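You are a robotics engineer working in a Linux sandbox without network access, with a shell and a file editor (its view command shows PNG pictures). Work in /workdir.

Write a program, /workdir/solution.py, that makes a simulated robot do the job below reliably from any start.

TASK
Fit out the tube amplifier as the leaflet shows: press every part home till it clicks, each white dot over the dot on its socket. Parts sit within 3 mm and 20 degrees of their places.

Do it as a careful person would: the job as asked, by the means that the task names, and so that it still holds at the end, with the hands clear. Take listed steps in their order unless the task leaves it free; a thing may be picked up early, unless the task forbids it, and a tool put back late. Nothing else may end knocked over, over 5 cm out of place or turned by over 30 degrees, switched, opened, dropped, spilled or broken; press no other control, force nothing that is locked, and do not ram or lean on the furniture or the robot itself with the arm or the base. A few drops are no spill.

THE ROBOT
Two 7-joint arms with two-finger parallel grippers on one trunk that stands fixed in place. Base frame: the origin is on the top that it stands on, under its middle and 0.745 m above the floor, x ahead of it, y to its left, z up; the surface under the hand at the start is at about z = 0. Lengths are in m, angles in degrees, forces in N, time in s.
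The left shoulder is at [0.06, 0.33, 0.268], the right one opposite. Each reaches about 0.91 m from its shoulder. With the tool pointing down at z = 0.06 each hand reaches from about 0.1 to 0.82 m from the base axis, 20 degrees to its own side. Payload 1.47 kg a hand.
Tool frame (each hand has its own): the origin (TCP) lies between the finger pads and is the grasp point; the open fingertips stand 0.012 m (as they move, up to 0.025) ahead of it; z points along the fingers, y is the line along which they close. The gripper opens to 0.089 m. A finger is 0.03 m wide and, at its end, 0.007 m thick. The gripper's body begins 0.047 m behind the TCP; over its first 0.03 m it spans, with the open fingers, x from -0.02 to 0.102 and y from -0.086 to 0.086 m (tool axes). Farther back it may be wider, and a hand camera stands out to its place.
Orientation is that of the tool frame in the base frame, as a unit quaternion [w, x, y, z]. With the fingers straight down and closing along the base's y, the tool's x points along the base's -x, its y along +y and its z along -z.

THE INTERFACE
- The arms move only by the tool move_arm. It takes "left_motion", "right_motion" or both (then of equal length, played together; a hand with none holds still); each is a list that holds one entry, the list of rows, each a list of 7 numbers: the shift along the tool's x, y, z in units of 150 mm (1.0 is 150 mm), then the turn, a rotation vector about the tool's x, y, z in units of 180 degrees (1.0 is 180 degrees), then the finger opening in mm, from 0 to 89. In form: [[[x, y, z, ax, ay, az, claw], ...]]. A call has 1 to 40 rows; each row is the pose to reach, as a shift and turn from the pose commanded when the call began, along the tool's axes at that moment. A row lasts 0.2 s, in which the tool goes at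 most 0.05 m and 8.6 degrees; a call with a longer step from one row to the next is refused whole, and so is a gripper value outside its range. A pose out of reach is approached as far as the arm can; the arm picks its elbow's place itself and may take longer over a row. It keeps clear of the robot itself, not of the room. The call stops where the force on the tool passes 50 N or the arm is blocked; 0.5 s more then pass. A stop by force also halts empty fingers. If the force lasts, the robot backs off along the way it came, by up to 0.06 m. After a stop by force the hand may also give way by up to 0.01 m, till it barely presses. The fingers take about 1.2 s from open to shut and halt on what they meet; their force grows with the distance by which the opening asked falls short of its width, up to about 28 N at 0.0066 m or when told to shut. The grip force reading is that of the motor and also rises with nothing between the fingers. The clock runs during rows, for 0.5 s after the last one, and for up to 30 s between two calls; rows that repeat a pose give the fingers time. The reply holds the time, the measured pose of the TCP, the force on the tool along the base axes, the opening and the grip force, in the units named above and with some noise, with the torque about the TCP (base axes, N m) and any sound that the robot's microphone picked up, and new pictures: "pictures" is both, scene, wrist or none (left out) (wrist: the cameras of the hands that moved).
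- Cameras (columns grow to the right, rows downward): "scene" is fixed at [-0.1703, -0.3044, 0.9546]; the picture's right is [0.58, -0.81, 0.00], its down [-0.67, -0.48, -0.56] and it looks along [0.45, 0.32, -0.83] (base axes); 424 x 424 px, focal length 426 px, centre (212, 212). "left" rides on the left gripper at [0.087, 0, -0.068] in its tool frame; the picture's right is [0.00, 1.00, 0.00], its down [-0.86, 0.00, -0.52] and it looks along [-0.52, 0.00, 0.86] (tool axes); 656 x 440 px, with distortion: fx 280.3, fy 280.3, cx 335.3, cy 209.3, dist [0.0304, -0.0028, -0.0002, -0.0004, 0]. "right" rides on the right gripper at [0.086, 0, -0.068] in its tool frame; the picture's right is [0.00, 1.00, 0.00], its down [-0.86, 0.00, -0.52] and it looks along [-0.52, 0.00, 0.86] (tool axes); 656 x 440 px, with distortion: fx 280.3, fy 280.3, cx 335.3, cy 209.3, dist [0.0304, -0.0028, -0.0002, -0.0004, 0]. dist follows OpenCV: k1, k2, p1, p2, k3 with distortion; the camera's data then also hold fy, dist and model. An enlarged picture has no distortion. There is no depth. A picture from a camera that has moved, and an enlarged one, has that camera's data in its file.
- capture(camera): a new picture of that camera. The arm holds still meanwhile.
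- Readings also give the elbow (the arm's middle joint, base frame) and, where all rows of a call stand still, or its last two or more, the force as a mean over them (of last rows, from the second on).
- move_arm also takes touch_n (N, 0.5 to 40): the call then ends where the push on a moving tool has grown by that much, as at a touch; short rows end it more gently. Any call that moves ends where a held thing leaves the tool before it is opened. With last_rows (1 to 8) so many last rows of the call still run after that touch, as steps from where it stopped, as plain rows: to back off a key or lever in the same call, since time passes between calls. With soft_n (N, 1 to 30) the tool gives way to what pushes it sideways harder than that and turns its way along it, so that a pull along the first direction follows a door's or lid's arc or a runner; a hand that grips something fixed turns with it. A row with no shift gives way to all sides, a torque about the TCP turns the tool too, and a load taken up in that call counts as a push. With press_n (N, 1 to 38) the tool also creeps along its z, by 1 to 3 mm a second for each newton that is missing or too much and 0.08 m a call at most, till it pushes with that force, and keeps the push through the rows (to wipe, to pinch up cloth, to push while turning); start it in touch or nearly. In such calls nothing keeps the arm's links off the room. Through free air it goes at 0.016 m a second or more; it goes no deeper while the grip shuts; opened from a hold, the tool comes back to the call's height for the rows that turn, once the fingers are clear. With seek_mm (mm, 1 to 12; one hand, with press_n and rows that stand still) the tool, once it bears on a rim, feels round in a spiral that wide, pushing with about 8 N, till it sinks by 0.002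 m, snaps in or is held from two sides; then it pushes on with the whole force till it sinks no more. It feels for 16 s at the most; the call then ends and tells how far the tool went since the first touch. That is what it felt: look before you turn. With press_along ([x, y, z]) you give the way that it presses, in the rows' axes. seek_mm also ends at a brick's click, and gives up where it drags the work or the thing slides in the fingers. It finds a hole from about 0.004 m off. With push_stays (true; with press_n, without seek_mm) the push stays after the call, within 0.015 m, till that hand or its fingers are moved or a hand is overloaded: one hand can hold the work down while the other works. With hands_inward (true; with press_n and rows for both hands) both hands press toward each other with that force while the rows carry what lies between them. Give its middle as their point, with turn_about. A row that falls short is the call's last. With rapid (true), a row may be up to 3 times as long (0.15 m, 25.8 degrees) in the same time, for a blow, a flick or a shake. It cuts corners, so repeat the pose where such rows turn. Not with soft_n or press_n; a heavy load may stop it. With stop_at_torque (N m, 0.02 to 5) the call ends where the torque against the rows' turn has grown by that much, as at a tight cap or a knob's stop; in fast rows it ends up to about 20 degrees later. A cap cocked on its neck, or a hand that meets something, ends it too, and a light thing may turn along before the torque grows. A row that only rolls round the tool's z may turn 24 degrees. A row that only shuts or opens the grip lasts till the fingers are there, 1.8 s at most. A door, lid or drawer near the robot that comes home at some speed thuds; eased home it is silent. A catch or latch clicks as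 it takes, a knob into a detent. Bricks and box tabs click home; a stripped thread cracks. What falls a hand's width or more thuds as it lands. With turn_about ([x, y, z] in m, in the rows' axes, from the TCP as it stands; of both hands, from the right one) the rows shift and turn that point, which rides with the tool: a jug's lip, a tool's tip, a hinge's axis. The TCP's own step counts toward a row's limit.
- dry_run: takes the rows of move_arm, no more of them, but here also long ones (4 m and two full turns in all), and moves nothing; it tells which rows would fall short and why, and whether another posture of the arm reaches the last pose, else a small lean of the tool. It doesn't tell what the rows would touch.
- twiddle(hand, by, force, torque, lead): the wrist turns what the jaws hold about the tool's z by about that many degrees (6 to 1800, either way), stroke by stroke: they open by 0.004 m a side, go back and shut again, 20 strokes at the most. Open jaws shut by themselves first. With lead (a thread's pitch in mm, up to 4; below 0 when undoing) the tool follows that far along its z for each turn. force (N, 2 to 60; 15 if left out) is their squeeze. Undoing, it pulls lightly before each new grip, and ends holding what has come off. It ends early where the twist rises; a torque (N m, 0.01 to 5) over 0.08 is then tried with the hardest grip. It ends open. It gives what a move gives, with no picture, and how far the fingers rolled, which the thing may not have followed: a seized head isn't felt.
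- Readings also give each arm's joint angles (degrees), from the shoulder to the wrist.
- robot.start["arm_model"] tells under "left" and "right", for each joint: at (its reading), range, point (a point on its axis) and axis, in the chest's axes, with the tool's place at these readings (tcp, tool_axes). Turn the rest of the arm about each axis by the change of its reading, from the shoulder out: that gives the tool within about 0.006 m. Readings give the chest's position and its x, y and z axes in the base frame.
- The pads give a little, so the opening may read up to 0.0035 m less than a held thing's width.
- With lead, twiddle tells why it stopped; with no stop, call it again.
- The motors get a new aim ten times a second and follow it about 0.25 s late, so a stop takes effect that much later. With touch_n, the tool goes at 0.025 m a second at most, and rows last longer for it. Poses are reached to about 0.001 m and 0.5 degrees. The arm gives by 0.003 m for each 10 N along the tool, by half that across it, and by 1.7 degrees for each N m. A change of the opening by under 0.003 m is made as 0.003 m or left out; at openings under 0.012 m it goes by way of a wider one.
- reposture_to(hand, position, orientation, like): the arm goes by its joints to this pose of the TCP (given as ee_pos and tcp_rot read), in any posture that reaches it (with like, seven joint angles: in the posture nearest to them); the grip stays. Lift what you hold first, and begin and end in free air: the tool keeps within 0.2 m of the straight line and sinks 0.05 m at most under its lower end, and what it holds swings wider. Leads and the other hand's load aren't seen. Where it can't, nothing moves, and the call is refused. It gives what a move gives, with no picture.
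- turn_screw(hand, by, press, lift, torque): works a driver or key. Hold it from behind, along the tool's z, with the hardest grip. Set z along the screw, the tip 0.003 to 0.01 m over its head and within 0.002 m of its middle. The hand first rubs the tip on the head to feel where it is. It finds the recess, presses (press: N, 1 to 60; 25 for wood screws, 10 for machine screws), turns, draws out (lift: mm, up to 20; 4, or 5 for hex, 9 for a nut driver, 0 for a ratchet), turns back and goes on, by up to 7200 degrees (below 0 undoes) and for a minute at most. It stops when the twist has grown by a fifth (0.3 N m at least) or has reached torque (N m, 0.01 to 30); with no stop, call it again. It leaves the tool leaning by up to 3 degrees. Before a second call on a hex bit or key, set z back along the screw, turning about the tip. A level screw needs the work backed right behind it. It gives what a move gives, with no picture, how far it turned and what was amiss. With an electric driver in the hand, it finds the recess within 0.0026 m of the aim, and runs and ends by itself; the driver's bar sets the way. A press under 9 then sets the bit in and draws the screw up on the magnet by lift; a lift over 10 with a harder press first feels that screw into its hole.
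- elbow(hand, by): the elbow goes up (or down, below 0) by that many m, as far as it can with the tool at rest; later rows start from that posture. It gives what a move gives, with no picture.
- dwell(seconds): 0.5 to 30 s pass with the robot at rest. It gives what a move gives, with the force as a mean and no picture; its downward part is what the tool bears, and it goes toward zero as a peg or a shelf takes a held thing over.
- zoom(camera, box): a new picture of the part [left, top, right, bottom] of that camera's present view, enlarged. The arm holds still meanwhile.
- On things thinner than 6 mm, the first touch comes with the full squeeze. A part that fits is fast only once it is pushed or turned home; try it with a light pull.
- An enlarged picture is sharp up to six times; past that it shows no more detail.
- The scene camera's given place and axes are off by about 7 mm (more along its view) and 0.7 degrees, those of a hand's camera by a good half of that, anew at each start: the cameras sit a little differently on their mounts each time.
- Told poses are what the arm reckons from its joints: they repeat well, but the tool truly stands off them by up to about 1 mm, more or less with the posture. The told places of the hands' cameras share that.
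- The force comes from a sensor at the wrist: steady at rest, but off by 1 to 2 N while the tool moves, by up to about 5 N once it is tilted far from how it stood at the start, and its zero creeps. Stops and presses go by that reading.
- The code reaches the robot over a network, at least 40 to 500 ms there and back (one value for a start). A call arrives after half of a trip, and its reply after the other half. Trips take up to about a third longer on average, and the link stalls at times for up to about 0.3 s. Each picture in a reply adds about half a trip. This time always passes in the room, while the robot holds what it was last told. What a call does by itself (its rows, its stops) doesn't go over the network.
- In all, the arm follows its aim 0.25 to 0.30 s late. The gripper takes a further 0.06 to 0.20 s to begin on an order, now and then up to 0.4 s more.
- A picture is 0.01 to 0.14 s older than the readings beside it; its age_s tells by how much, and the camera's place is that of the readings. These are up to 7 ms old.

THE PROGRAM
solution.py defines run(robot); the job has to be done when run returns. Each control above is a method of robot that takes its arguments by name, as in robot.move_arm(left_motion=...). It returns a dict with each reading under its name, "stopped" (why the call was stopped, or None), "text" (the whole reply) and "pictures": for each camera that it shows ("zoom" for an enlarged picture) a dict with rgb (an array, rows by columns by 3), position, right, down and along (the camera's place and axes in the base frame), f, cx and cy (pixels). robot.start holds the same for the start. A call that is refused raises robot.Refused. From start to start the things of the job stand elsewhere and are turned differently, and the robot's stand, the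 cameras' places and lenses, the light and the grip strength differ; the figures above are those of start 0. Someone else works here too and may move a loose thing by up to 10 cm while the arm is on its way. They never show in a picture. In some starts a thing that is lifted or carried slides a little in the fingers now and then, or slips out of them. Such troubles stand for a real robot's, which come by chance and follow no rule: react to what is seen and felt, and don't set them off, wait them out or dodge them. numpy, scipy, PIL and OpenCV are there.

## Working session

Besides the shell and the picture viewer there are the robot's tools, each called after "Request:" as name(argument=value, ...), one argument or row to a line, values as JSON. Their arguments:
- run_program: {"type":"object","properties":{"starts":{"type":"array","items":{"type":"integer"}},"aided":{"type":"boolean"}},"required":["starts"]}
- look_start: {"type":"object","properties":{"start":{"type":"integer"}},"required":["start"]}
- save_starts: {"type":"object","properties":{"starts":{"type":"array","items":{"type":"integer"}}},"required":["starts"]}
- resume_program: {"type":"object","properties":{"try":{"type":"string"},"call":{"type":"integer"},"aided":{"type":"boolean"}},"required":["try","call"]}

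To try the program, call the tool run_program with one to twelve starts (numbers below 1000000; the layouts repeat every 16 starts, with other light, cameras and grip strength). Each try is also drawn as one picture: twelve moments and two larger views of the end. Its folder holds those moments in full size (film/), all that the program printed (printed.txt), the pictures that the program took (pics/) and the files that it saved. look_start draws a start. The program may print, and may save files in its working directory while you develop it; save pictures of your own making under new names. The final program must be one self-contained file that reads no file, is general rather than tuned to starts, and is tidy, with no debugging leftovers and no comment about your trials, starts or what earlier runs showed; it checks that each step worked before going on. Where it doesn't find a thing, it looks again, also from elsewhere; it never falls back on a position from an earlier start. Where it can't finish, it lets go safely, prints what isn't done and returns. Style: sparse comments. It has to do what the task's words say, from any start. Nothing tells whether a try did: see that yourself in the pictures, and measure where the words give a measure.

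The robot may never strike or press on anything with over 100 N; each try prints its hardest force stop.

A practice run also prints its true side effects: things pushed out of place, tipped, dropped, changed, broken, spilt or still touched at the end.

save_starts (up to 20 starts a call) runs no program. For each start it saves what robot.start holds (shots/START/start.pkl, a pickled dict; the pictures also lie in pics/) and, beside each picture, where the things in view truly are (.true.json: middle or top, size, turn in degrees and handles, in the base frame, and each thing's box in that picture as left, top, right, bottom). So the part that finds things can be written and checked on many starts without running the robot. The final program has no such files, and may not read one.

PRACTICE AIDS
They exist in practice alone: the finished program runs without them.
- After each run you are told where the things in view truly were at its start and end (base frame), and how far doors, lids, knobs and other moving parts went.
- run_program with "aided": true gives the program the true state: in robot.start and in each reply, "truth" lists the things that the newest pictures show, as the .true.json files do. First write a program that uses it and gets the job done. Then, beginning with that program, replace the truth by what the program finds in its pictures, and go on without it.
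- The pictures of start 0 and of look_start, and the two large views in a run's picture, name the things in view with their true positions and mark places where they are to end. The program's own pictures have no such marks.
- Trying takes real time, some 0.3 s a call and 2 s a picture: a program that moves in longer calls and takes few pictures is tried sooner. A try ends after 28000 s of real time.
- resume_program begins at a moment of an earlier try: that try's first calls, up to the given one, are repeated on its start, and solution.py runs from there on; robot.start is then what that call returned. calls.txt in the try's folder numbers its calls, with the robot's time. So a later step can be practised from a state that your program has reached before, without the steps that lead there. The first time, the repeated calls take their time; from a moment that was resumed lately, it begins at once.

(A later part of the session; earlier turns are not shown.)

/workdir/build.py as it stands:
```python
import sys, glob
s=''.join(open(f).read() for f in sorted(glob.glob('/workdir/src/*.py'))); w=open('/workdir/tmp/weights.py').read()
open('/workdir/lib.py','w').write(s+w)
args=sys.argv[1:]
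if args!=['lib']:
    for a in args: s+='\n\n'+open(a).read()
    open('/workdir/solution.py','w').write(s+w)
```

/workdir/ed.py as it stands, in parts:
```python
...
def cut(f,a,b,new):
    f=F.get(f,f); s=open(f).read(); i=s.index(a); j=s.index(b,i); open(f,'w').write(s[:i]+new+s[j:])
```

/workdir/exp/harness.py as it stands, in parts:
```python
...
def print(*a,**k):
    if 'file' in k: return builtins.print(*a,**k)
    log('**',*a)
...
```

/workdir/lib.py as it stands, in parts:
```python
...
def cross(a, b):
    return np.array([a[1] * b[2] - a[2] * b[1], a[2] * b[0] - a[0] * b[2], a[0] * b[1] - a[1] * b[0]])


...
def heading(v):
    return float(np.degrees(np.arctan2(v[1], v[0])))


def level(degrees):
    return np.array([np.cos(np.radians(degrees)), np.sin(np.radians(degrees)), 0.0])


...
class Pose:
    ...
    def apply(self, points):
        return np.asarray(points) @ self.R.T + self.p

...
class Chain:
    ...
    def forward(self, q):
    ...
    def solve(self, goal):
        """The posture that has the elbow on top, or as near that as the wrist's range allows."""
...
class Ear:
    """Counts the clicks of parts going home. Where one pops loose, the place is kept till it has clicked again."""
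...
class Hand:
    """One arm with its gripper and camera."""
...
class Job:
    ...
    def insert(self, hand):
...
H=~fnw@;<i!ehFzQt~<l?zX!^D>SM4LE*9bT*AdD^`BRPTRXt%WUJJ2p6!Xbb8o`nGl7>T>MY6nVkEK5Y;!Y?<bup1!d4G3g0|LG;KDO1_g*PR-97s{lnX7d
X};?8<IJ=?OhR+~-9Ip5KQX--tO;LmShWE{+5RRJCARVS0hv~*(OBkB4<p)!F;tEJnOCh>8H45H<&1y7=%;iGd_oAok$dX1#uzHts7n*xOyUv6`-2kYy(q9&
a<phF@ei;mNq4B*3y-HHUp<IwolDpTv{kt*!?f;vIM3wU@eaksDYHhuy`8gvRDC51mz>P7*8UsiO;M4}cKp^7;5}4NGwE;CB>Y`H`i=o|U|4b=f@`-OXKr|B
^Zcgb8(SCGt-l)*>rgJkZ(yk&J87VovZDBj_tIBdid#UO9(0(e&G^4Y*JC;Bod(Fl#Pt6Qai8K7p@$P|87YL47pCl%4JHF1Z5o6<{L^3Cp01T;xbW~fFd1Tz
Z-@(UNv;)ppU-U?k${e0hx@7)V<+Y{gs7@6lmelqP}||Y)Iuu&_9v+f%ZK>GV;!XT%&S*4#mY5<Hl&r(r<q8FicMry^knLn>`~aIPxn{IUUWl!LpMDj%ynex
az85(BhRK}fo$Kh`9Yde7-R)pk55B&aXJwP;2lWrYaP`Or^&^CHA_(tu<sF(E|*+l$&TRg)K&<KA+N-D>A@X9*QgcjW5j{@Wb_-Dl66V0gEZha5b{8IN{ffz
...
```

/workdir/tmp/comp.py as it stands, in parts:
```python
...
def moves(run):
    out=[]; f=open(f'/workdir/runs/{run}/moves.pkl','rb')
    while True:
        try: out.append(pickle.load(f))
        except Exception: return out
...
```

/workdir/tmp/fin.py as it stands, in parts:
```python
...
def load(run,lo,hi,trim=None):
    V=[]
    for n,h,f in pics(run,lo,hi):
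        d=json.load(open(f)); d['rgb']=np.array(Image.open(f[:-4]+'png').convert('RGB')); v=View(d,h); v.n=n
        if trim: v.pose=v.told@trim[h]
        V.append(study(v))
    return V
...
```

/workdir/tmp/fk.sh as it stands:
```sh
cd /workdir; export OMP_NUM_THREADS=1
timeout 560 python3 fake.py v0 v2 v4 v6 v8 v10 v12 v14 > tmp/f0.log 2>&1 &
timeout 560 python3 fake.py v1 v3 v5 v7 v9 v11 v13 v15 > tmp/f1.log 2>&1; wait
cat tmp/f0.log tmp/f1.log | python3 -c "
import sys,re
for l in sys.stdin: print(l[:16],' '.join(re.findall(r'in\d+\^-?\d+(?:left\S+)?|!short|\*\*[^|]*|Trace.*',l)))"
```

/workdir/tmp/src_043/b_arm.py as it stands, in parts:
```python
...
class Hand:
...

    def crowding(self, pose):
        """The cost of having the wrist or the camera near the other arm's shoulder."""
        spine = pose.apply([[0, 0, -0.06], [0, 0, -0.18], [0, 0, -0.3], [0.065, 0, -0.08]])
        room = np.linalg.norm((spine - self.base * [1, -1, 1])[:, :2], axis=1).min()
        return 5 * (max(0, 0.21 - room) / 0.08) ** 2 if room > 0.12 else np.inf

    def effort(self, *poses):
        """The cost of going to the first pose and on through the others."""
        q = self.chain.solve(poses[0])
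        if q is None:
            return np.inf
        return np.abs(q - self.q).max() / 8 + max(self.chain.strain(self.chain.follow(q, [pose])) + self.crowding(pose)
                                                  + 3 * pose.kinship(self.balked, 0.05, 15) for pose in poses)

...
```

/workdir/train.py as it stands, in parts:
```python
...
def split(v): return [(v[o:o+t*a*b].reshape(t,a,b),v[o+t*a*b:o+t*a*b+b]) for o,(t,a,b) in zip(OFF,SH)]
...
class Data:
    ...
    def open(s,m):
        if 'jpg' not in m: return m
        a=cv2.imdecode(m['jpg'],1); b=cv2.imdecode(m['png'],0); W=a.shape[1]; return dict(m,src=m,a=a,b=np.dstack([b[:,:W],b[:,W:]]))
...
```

```bash
cd /workdir; export OMP_NUM_THREADS=1; cat > tmp/near2.py <<'E'
import sys,glob,pickle; sys.path.insert(0,'/workdir')
from lib import *
np.set_printoptions(precision=0,suppress=True,linewidth=200)
class R: pass
rb=R(); rb.start=pickle.load(open('/workdir/shots/232/start.pkl','rb')); H={n:Hand(rb,n,Ear()) for n in ('left','right')}
for n,h in H.items():
    t,p,a=h.chain.forward(np.radians([0,0,0,90,0,90,0])); print(n,(p*1000).round().tolist(),a.round(1).tolist(),t.p*1000)
rows=pickle.load(open('/workdir/tmp/near.pkl','rb')); best={}
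for row in rows:
    h=H[row[2]]; o=H['left' if row[2]=='right' else 'right']
    t,p,a=h.chain.forward(row[4]); to,po,ao=o.chain.forward(row[5])
    u=-ao[2] if ao[2][2]<0 else ao[2]
    out=[]
    for sg in (1,-1):
        A=np.linspace(p[4]+sg*.06*a[5],p[4]+sg*.06*a[5]+.08*a[4]*np.sign(a[4]@(p[3]-p[4])),5)
        side=cross(Z,level(heading(po[4]-po[1])))*-o.side
        B=np.linspace(po[1]+.065*side,po[1]+.065*side+.1*u,6)
        out.append(np.linalg.norm(A[:,None]-B,axis=2).min())
    d=min(out); lay=int(row[0].split('start')[1])%16
    key=(lay,row[2],tuple((row[3][:2]/.03).round()))
    if key not in best or d<best[key][0]: best[key]=(d,row,out)
for key,(d,row,out) in sorted(best.items(),key=lambda kv:kv[1][0])[:45]:
    o=H['left' if row[2]=='right' else 'right']
    print(key[0],row[0],row[1],row[2],row[3]*1000,'r',round(1000*np.linalg.norm((row[3]-o.base)[:2])),'d',np.array(out)*1000,'BLOCKED' if row[6] else '','err %.1f'%(row[7]*1000),'held' if row[8] else '','oq0',round(np.degrees(row[5][0])),'q2',round(np.degrees(row[4][2])))
E
python3 tmp/near2.py
```

```text
left [[60.0, 330.0, 268.0], [60.0, 330.0, 268.0], [60.0, 330.0, 561.0], [113.0, 330.0, 561.0], [455.0, 330.0, 639.0], [455.0, 330.0, 639.0], [531.0, 330.0, 542.0]] [[0.0, 0.0, -1.0], [0.0, 1.0, 0.0], [0.0, -0.0, -1.0], [0.0, 1.0, -0.0], [-1.0, 0.0, -0.0], [0.0, 1.0, 0.0], [-0.0, 0.0, 1.0]] [531. 330. 392.]
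right [[60.0, -330.0, 268.0], [60.0, -330.0, 268.0], [60.0, -330.0, 561.0], [112.0, -330.0, 561.0], [455.0, -330.0, 639.0], [455.0, -330.0, 639.0], [531.0, -330.0, 542.0]] [[0.0, 0.0, 1.0], [0.0, 1.0, 0.0], [0.0, 0.0, 1.0], [0.0, 1.0, -0.0], [1.0, -0.0, 0.0], [0.0, 1.0, -0.0], [0.0, -0.0, -1.0]] [ 531. -330.  392.]
2 037_start146 1504 left [ 230. -317.   38.] r 170 d [183.  65.]  err 0.4  oq0 -32 q2 7
8 043_start232 1297 right [212. 329.  46.] r 152 d [ 65. 180.]  err 0.3  oq0 -36 q2 38
7 043_start231 1286 right [204. 292.  39.] r 149 d [ 69. 179.]  err 0.7  oq0 -24 q2 11
14 037_start158 1350 left [ 244. -318.   38.] r 185 d [193.  74.]  err 0.0  oq0 -36 q2 2
15 034_start143 988 left [ 255. -325.   38.] r 195 d [197.  78.]  err 0.4  oq0 -36 q2 0
15 034_start143 987 left [ 255. -325.   46.] r 195 d [198.  79.]  err 0.4  oq0 -36 q2 0
12 034_start140 340 right [220. 272.  48.] r 170 d [ 83. 197.]  err 0.5  oq0 -20 q2 0
8 033_start120 828 left [ 246. -357.   40.] r 188 d [202.  85.]  err 0.6  oq0 -37 q2 3
14 037_start158 1394 right [266. 327.  93.] r 206 d [ 93. 212.]  err 0.4  oq0 -34 q2 -1
0 038_start160 1311 right [192. 252.  83.] r 153 d [ 94. 200.]  err 4.5 held oq0 -8 q2 3
7 034_start135 752 left [ 252. -295.   40.] r 196 d [213.  95.]  err 0.2  oq0 -23 q2 2
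9 037_start153 1056 left [ 231. -262.   38.] r 184 d [213.  99.]  err 0.4  oq0 -15 q2 1
15 041_start207 456 right [285. 297.  44.] r 228 d [ 99. 219.]  err 0.7  oq0 -24 q2 -1
2 043_start226 983 left [ 198. -245.   38.] r 163 d [205.  99.]  err 0.3  oq0 -6 q2 0
15 041_start207 454 right [284. 296.  52.] r 227 d [100. 220.]  err 0.5  oq0 -24 q2 0
12 038_start172 1104 left [ 229. -255.   46.] r 185 d [217. 103.]  err 0.5  oq0 -14 q2 0
7 034_start135 1422 left [ 173. -234.   38.] r 148 d [198. 105.]  err 0.4  oq0 1 q2 1
2 043_start226 1186 right [203. 236.  38.] r 171 d [106. 212.]  err 0.3  oq0 -4 q2 -2
7 043_start231 611 left [ 251. -283.   94.] r 197 d [225. 110.]  err 0.5  oq0 -22 q2 -1
14 037_start158 1419 right [269. 272.  38.] r 217 d [115. 234.]  err 0.5  oq0 -22 q2 -1
1 043_start225 500 right [237. 248. 128.] r 195 d [116. 232.]  err 7.9 held oq0 -13 q2 0
13 033_start109 542 left [ 274. -273.   38.] r 222 d [238. 118.]  err 0.2  oq0 -24 q2 -1
2 043_start226 987 left [ 234. -245.   60.] r 194 d [235. 121.]  err 0.2 held oq0 -6 q2 0
5 037_start149 486 right [254. 260. 121.] r 206 d [122. 240.]  err 20.6 held oq0 -16 q2 -1
3 033_start99 203 left [ 189. -260.   34.] r 147 d [234. 122.]  err 0.6  oq0 -10 q2 1
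5 037_start149 479 right [255. 260. 128.] r 207 d [123. 241.]  err 12.7 held oq0 -16 q2 -1
0 037_start144 1098 right [248. 246.  77.] r 206 d [123. 239.]  err 12.6 held oq0 -14 q2 1
3 037_start147 382 right [298. 282.  48.] r 243 d [123. 242.]  err 0.4  oq0 -29 q2 -1
7 034_start135 585 right [248. 184.  50.] r 238 d [123. 240.]  err 5.4  oq0 -40 q2 2
7 034_start135 1322 left [ 219. -226.   38.] r 190 d [231. 124.]  err 0.5  oq0 -5 q2 2
2 043_start226 1190 right [234. 237.  60.] r 197 d [124. 238.]  err 0.9 held oq0 -4 q2 -2
14 041_start206 51 right [282. 289.  46.] r 225 d [125. 239.]  err 0.7  oq0 -22 q2 0
10 043_start234 923 left [ 234. -255.   43.] r 189 d [242. 125.]  err 0.2  oq0 -12 q2 0
4 038_start164 857 left [ 288. -276.  185.] r 235 d [238. 126.]  err 0.6  oq0 -39 q2 2
2 034_start130 310 right [273. 246.  41.] r 229 d [127. 241.]  err 0.2  oq0 -40 q2 2
10 043_start234 925 left [ 234. -255.   66.] r 189 d [244. 128.]  err 0.6 held oq0 -12 q2 0
7 034_start135 582 right [252. 195.  98.] r 235 d [129. 247.]  err 0.8  oq0 -40 q2 1
0 037_start144 507 right [189. 212. 124.] r 175 d [131. 229.]  err 15.1 held oq0 6 q2 4
12 034_start140 333 right [242. 272. 192.] r 191 d [131. 239.]  err 0.7  oq0 -20 q2 1
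9 037_start153 546 right [268. 259. 124.] r 220 d [134. 252.]  err 13.2 held oq0 -17 q2 4
4 034_start132 807 left [ 248. -272.  191.] r 197 d [244. 135.]  err 0.6  oq0 -20 q2 1
4 037_start148 1154 left [ 175. -205.   45.] r 170 d [225. 136.]  err 0.8  oq0 9 q2 2
14 041_start206 503 left [ 301. -256.   40.] r 253 d [255. 137.]  err 3.2 held oq0 -40 q2 0
14 041_start206 502 left [ 301. -255.   48.] r 253 d [256. 138.]  err 0.7 held oq0 -40 q2 0
15 038_start175 1003 left [ 307. -272.  185.] r 254 d [254. 139.]  err 0.4  oq0 -39 q2 2
```

```bash
cd /workdir; export OMP_NUM_THREADS=1; cat > tmp/near3.py <<'E'
import sys,glob,pickle; sys.path.insert(0,'/workdir')
from lib import *
np.set_printoptions(precision=1,suppress=True,linewidth=200)
class R: pass
rb=R(); rb.start=pickle.load(open('/workdir/shots/232/start.pkl','rb')); H={n:Hand(rb,n,Ear()) for n in ('left','right')}
fh=open('/workdir/runs/043_start235/moves.pkl','rb')
while True:
    r=pickle.load(fh)
    if 1176<=r['n']<=1186:
        G=Pose(*r['goal']); print(r['n'],round(r['t'],1),r['hand'],np.array(r['p'])*1000,np.array(r['q']).round(),'goal',G.p*1000,G.R[:,2].round(2)*100,np.degrees(H[r['hand']].chain.solve(G)).round(),r['F'],r['stopped'])
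    if r['n']>1186: break
E
python3 tmp/near3.py; sed -n '/^\[117[0-9]/,/^\[1215/p' runs/043_start235/log.txt | cut -c1-170 | head -40; grep -n "^118[0-4]" runs/043_start235/moves.txt
```

```text
1176 1925.1 right [ 439.5 -530.7  340. ] [-32. -10.   3. 109.   1.  81. -91.] goal [ 440.5 -530.2  340. ] [  -0.   -0. -100.] [-28. -10.   0. 109.   0.  81. -90.] [0.1, -0.5, -0.4] None
1177 1926.9 left [293.2  27.8 191.9] [ 51. -14.   2. 138.   0.  56. -46.] goal [293.9  28.1 192. ] [   0.    0. -100.] [ 52. -14.   0. 138.   0.  56. -45.] [0.0, -0.4, 0.1] None
1178 1929.4 left [ 215.9 -225.   213.6] [ 69.   8.   2. 118.  29.  34.  -7.] goal [ 215.  -225.2  213.5] [-13. -45. -88.] [ 71.   8.   0. 119.  29.  33.  -7.] [-0.6, -0.3, 0.3] None
1179 1931.2 left [ 215.9 -225.1  213.7] [ 69.   8.   2. 118.  29.  34.  -7.] goal [ 215.  -225.2  213.5] [-13. -45. -88.] [ 71.   8.   0. 119.  29.  33.  -7.] [-0.6, -0.1, 0.2] None
1180 1933.5 left [ 214.3 -225.4  168.6] [ 68.  12.   4. 121.  33.  28. -12.] goal [ 215.  -225.2  168.5] [-13. -45. -88.] [ 72.  12.   0. 121.  34.  28. -13.] [-0.5, -0.2, 0.3] None
1182 1935.5 left [ 215.2 -225.   213.6] [ 68.   8.   3. 118.  29.  34.  -7.] goal [ 215.  -225.2  213.5] [-13. -45. -88.] [ 71.   8.   0. 119.  29.  33.  -7.] [-0.7, 0.0, 0.4] None
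1183 1936.6 left [ 215.2 -225.3  213.5] [ 68.   8.   3. 118.  29.  34.  -7.] goal [ 238.9 -299.1  205.1] [-25.  -2. -97.] [ 69.  44.   0.  57.  14.  83. -34.] [-0.4, -0.3, 0.2] stopped (left hand): the arm was blocked (arm near the other arm); the commanded pose is now the measured one
1184 1939.5 left [ 215.2 -225.5  213.8] [ 68.   8.   3. 118.  29.  34.  -7.] goal [ 215.  -225.2  213.5] [-13. -45. -88.] [ 71.   8.   0. 119.  29.  33.  -7.] [-0.4, -0.3, 0.2] None
1185 1941.0 left [ 214.9 -225.   168.2] [ 67.  12.   4. 121.  33.  28. -12.] goal [ 215.  -225.2  168.5] [-13. -45. -88.] [ 72.  12.   0. 121.  34.  28. -13.] [-0.4, -0.4, 0.3] None
[1172 1918s]     heard: snap
[1172 1918s]     bear 59.4:-0 57.2:-0 55.1:-0 53.1:-0 51.1:-0 48.8:0 48.6:2 48.5:6 48.5:9 48.4:12 48.4:16 48.4:19 47.9:23 47.8:25 46.9:27
[1173 1918s]     pushed knob None clicks 1 F [2.7 0.4 0.1] off base [ 0.  -0.3] tool [ 0.3 -0.1] z -1.6
[1173 1918s]     home true-est [ 0.1 -0.3  0. ] tilt 0 0 yaw 151.0 2
[1175 1922s] fetch knob 
[1183 1937s]    STOPPED stopped (left hand): the arm was blocked (arm near the other arm); the commanded pose is now the measured one
[1183 1937s]     travel left [ 215. -225.  214.] goal [ 239. -299.  184.] [-0.2 -0.  -1. ] q [ 68.   8.   3. 118.  29.  34.  -7.]
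[1183 1937s] ** Setback: the left hand stopped on its way
[1183 1937s] fetch knob 
[1190 1948s] take left [ 195. -306.   19.] 
[1191 1951s]    REFUSED reposture_to it found no way there; nothing moved [0.19528500541121835, -0.3060947432950482, 0.19200892762259003] [78. 39.  0. 68. -0. 73.  5.] [a
[1192 1953s]    REFUSED reposture_to it found no way there; nothing moved [0.19528500541121835, -0.3060947432950482, 0.24200892762259005] [78. 39.  0. 60. -0. 81.  5.] [a
[1193 1955s]    REFUSED reposture_to it found no way there; nothing moved [0.19528500541121835, -0.3060947432950482, 0.30200892762259] [78. 42.  0. 44. -0. 94.  5.] [arra
[1194 1957s]    REFUSED reposture_to it found no way there; nothing moved [0.19528500541121835, -0.3060947432950482, 0.19200892762259003] [78. 39.  0. 68. -0. 73.  5.] [a
[1195 1960s]    REFUSED reposture_to it found no way there; nothing moved [0.19528500541121835, -0.3060947432950482, 0.19200892762259003] [78. 39.  0. 68. -0. 73.  5.] [a
[1196 1962s]    REFUSED reposture_to it found no way there; nothing moved [0.19528500541121835, -0.3060947432950482, 0.24200892762259005] [78. 39.  0. 60. -0. 81.  5.] [a
[1197 1963s]    REFUSED reposture_to it found no way there; nothing moved [0.19528500541121835, -0.3060947432950482, 0.30200892762259] [78. 42.  0. 44. -0. 94.  5.] [arra
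[1198 1964s]    REFUSED reposture_to it found no way there; nothing moved [0.19528500541121835, -0.3060947432950482, 0.19200892762259003] [78. 39.  0. 68. -0. 73.  5.] [a
[1199 1966s]    REFUSED reposture_to it found no way there; nothing moved [0.19528500541121835, -0.3060947432950482, 0.24200892762259005] [78. 39.  0. 60. -0. 81.  5.] [a
[1200 1967s]    REFUSED reposture_to it found no way there; nothing moved [0.19528500541121835, -0.3060947432950482, 0.30200892762259] [78. 42.  0. 44. -0. 94.  5.] [arra
[1200 1967s]     travel left [300.  57. 324.] goal [ 195. -306.   93.] [-0. -0. -1.] q [ 59. -23.  -8. 123.  -3.  79. -22.]
[1200 1967s] ** Setback: the left hand has no clear way to its goal
[1200 1967s] fetch knob 
[1209 1986s] take right [ 196. -306.   19.] 
[1216 2001s]     grip right shift cost 4.4 lean 30 w 24.6 open 41 F [ 0.4 -0.6 -0.4]
[1216 2001s]     before true-est [-12.3 329.8  38.5] tilt 0 0 yaw 176.0 -72
[1217 2003s]     width 24.8 force [ 0.6 -0.6 -0.2]
[1220 2012s]     brought None [ -0. 130.  -0.]  F [ 0.2 -0.5 -0.5]
[1220 2012s] set_down right
[1227 2025s] fetch knob 
[1235 2038s] take right [ 301. -180.   19.] 
[1241 2049s]     grip right crown cost 0.0 lean 0 w 24.6 open 41 F [ 0.6 -0.5 -0.5]
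[1241 2049s]     before true-est [-0.1  0.9  0.5] tilt 0 0 yaw 114.0 72
[1242 2050s]     width 24.4 force [ 0.7 -0.5 -0.4]
[1243 2052s]     brought None [ 0. -0. -0.]  F [ 0.4 -0.6 -0.5]
[1243 2052s] insert right
[1252 2067s]     seat right (0, -0.082) try 1 tool x -78 chassis 2 lean 0.2
[1252 2067s]     hover true-est [-54.8  -1.8 -31.3] tilt 0 0 yaw 176.0 -108
[1270 2088s]     heard: snap
[1270 2088s]     bear 59.5:0 58.9:4 58.3:4/3 54.8:1/3~1.1 51.1:0 49.5:0 49.2:5~1.2 49.2:7 49.1:9 49.0:13~1.0 49.0:16 48.6:20 48.0:21~1.0 47.1:23 46.0:24 43.9:25~1.3
274:1182 left dq 0.0 t 1.1 dev 62.0 q [ 68.   8.   3. 118.  29.  34.  -7.] elbow z 0.551 err [-23.7  73.8   8.4]
275:1183 left dq 0.0 t 2.9 dev 4.0 q [ 68.   8.   3. 118.  29.  34.  -7.] elbow z 0.551 err [ 0.2 -0.3  0.3]
```

```bash
cd /workdir; export OMP_NUM_THREADS=1; mkdir -p tmp/fk_old; cp tmp/f0.log tmp/f1.log tmp/fk_old/; cat > tmp/e2.py <<'E'
import sys; sys.path.insert(0,'/workdir')
from ed import *
cut('B','''    def crowding(self, pose):''','''    def effort(self''','''    def crowding(self, pose):
        """The cost of having the camera, the wrist or its bulging housing near the other arm's shoulder."""
        spine = pose.apply([[0, 0, -0.06], [0, 0, -0.18], [0.065, 0, -0.08], [0, 0, -0.3]])
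        points = np.vstack([spine, spine[-1] + [-0.085, 0.08 * self.side, 0]])
        *rooms, housing = np.linalg.norm((points - self.base * [1, -1, 1])[:, :2], axis=1)
        cost = 5 * (max(0, 0.21 - min(rooms)) / 0.08) ** 2 + np.clip(200 * (0.16 - housing), 0, 7)
        return cost if min(rooms) > 0.12 else np.inf

''')
E
python3 tmp/e2.py; grep -n "def crowding" -A14 src/b_arm.py; python3 build.py lib; sh tmp/fk.sh
```

```text
242:    def crowding(self, pose):
243-        """The cost of having the camera, the wrist or its bulging housing near the other arm's shoulder."""
244-        spine = pose.apply([[0, 0, -0.06], [0, 0, -0.18], [0.065, 0, -0.08], [0, 0, -0.3]])
245-        points = np.vstack([spine, spine[-1] + [-0.085, 0.08 * self.side, 0]])
246-        *rooms, housing = np.linalg.norm((points - self.base * [1, -1, 1])[:, :2], axis=1)
247-        cost = 5 * (max(0, 0.21 - min(rooms)) / 0.08) ** 2 + np.clip(200 * (0.16 - housing), 0, 7)
248-        return cost if min(rooms) > 0.12 else np.inf
249-
250-    def effort(self, *poses):
251-        """The cost of going to the first pose and on through the others."""
252-        q = self.chain.solve(poses[0])
253-        if q is None:
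254-            return np.inf
255-        return np.abs(q - self.q).max() / 8 + max(self.chain.strain(self.chain.follow(q, [pose])) + self.crowding(pose)
256-                                                  + 3 * pose.kinship(self.balked, 0.05, 15) for pose in poses)
0  17 cpu 64 []  in40^0 in90^0 in25^0 in148^10 in127^0 in154^10 in224^30 in69^10 in29^0 in99^0 in62^0
2  17 cpu 55 []  in135^40 in138^30 in26^0 in105^0 in154^70 in61^10 in27^30 in72^20 in36^20 in0^0 in70^20 in0^0
4  17 cpu 166 [] in52^30 in59^0 in144^10 in165^60 in253^20 in78^10 in152^0 in120^0 in0^0left54@-154,-208 in87^0 in50^0left58@-100,338
6  17 cpu 41 []  in127^10 in123^0 in189^40 in93^90 in109^0 in143^20 in151^20 in104^10 in85^0 in94^20 in54^0 in53^0 in112^0 in52^20
8  17 cpu 105 [] in36^10 in88^0 in41^40 in142^10 in73^0 in154^10 in128^40 in59^0left87@-100,-367 in73^0 in73^0 in96^0
10  17 cpu 46 [] in67^0 in193^30 in268^30 in116^20 in313^70 in63^0 in75^20 in40^20 in124^20 in60^20 in136^10 in78^0 in97^0 in55^80
1  17 cpu 40 []  in64^0 in205^40 in106^20 in105^0 in90^0 in60^10 in50^20 in26^20 in50^20 in187^20 in130^0 in161^0 in30^0 in99^0 in50^0
3  17 cpu 41 []  in48^0 in25^0 in100^10 in174^10 in61^0 in88^20 in128^20 in84^20 in62^0 in60^0 in91^0 in105^0 in108^20
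5  17 cpu 58 []  in141^20 in182^10 in123^0 in73^90 in154^30 in67^20 in88^20 in77^0 in61^0 in89^0 in89^10
7  17 cpu 167 [] in240^30 in184^30 in0^0left139@-62,419 in68^0 in147^20 in55^80 in164^20 in61^0 in132^20 in70^0 in55^80
9  17 cpu 44 []  in62^0 in271^30 in220^30 in267^30 in53^90 in149^10 in200^30 in62^50 in142^20 in82^20 in78^10 in58^0 in42^40
11  17 cpu 40 [] in149^30left63@60,343 in25^20 in71^20 in69^90 in115^30 in97^10 in106^20 in104^20 in45^0 in129^0 in146^70
13  17 cpu 37 [] in129^0 in25^0 in191^40 in158^10 in130^20 in147^0 in120^10 in91^0 in73^0
15  17 cpu 53 [] in288^30 in216^30 in169^30 in44^30 in136^0 in108^10 in118^0 in146^80 in51^0 in146^0 in77^0
```

```bash
cd /workdir; python3 - <<'E'
import re
def load(d):
    out={}
    for f in ('f0.log','f1.log'):
        for l in open(d+f): out[int(l.split()[0])]=l
    return out
a,b=load('tmp/fk_old/'),load('tmp/')
def parts(l): return [re.sub(r' in\d\S*','',p).strip() for p in l.split('|')[1:]]
def sk(p): return re.sub(r'[\d.]+','',p)
for k in sorted(b):
    A,B=parts(a.get(k,'')),parts(b[k])
    print(k,len(A),len(B),b[k][:18])
    import difflib
    for op,i,j,m,n in difflib.SequenceMatcher(None,[sk(p) for p in A],[sk(p) for p in B]).get_opcodes():
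        if op!='equal': print('    ',A[i:j],'->',B[m:n])
E
ls -la tmp/fk_old
```

```text
0 19 19 0  17 cpu 64 [] SU
1 21 21 1  17 cpu 40 [] SU
2 19 20 2  17 cpu 55 [] SU
     ['kno lC1.9 >l2.0'] -> []
     [] -> ['kno rS4.5 set t0', 'kno rC0.1 >r3.0']
3 22 22 3  17 cpu 41 [] SU
     ['pow rW1.6@24 pas >l3.0'] -> ['pow lW1.3 pas >r3.0']
4 21 21 4  17 cpu 166 [] S
5 18 18 5  17 cpu 58 [] SU
6 21 21 6  17 cpu 41 [] SU
7 19 20 7  17 cpu 167 [] S
     ['cap lW1.1 pas >r2.5', 'cap rW8.8@25 pas >l3.2'] -> ['cap lW1.1 pas >r2.5 coa', 'cap rW3.0 pas >l3.3']
     ['pil rC3.1 >r3.1'] -> ['pil lS5.6 set t0', 'pil lC0.1 >l3.0']
8 22 23 8  17 cpu 105 [] S
     [] -> ['pil lS5.2 set t0']
9 19 19 9  17 cpu 44 [] SU
10 22 22 10  17 cpu 46 [] S
11 18 19 11  17 cpu 40 [] S
     ['kno lC4.1 >l3.0'] -> ['kno rS7.6@30 set t0', 'kno rC0.1 >r3.0']
13 19 19 13  17 cpu 37 [] S
15 20 21 15  17 cpu 53 [] S
     ['pow rW2.0 pas >l2.1'] -> ['pow lW2.3 pas >r2.0']
     ['kno lC2.1 >l2.4'] -> ['kno rS4.2 set t0', 'kno rC0.1 >r2.0']
total 20
drwxr-xr-x  2 agent agent 4096 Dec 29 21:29 .
drwxr-xr-x 16 agent agent 4096 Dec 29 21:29 ..
-rw-r--r--  1 agent agent 3405 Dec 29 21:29 f0.log
-rw-r--r--  1 agent agent 4302 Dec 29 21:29 f1.log
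```

```bash
cd /workdir; export OMP_NUM_THREADS=1; (timeout 500 python3 fake.py v12 > tmp/f2.log 2>&1 &  timeout 500 python3 fake.py v14 > tmp/f3.log 2>&1; wait); cat tmp/f2.log tmp/f3.log | cut -c1-900; python3 build.py; wc solution.py; python3 -m pyflakes solution.py 2>&1 | head; awk 'length>125 && length<2000' solution.py | cut -c1-150 | head; grep -n "#" solution.py | grep -v "^[0-9]*:[A-Za-z0-9+/=!-~]\{100,\}" | cut -c1-170 | head -50
```

```text
12  17 cpu 85 [] SURVEY | rec lW2.3@28 pas pas pas >r3.0 | pow lW1.0 in166^40 pas >r2.0 | pow lW1.5@26 in173^50 pas >r2.0 | pow lW3.6 in84^90 pas >r2.1 | pow lW3.4 pas >r3.0 | cap lW1.0 pas >r3.2 | cap lW3.0 in72^0 pas >r4.4 | sma lW1.9 pas >r2.0 | sma rW2.6 in155^10 pas >l2.0 | sma rS5.0 set t90 | sma lW1.6 pas >r3.0 | shi lW1.1 pas >r2.0 | shi rW2.7 pas >l2.0 | shi lW1.1 pas >r3.0 | kno rC0.2 >r2.0 | kno lC0.6 in65^0 >l2.0 | kno lC0.5 in0^0left73@-55,-353 >l3.0 | pil lS6.1@30 in68^0 set t0 | pil lC0.3 in120^70 >l3.0
14  17 cpu 39 [] SURVEY | rec rW2.4 pas pas pas >l3.0 | pow lW0.8 in216^20 pas >r2.0 | pow lW0.7 in152^70 pas >r2.0 | pow lW1.7 in136^10 pas >r2.0 | pow lW1.9 in59^0 pas >r3.0 | cap lW1.2 in153^10 pas >r2.8 | cap lS5.7 set t90 | cap rW1.1 in30^10 pas >l3.4 | sma lW1.4 pas >r2.0 | sma rW1.5 in55^0 pas >l2.0 | sma lS5.1 set t90 | sma lW1.4 pas >r3.0 | shi rW0.8 in94^10 pas >l2.0 | shi lW0.8 pas >r2.0 | shi rW1.1 in31^0 pas >l3.0 | kno lC0.3 >l2.0 | kno lC1.9 in0^0left79@-179,-250 >l2.0 | kno rS4.3 in86^0 set t0 | kno rC0.1 >r3.0 | pil lS4.8 set t0 | pil lC0.4 in130^30 >l3.0
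  2743  12860 186643 solution.py
python3.13: No module named pyflakes
125:# ---------------------------------------------------------------- arms
130:    STIFFNESS = np.array([1300, 1100, 750, 750, 500, 700, 700])  # N m per radian
400:# ---------------------------------------------------------------- shapes
579:# ---------------------------------------------------------------- sight
672:    keyed: bool = False  # its x is known to point at its dot
993:# ---------------------------------------------------------------- grips
1207:# ---------------------------------------------------------------- the bench
1217:    hand: Hand = None  # the hand that filled it
1218:    grip: Grip = None  # and how that hand stood to the part
1339:# ---------------------------------------------------------------- the job
1361:    # ---- getting about
1428:    # ---- looking
1504:    # ---- taking up and laying down
1705:    # ---- between the hands
1793:    # ---- pressing home
1968:    # ---- the whole
1975:            # Putting on a shield can loosen the tube in it, so no shield is pressed home before all are on.
2040:# The layers of Net, packed.
2742:d<AH74Ebs{4|@V0X0|VF8putsmR_QDsB3;gk_Ix3*#H0l`7}VjvRfXv00Ezk1f<diD`ahLvBYQl0ssI200dcD
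```

```bash
cd /workdir; cp solution.py tmp/final047.py; cp -r src tmp/src_047
```

```text
(no output)
```

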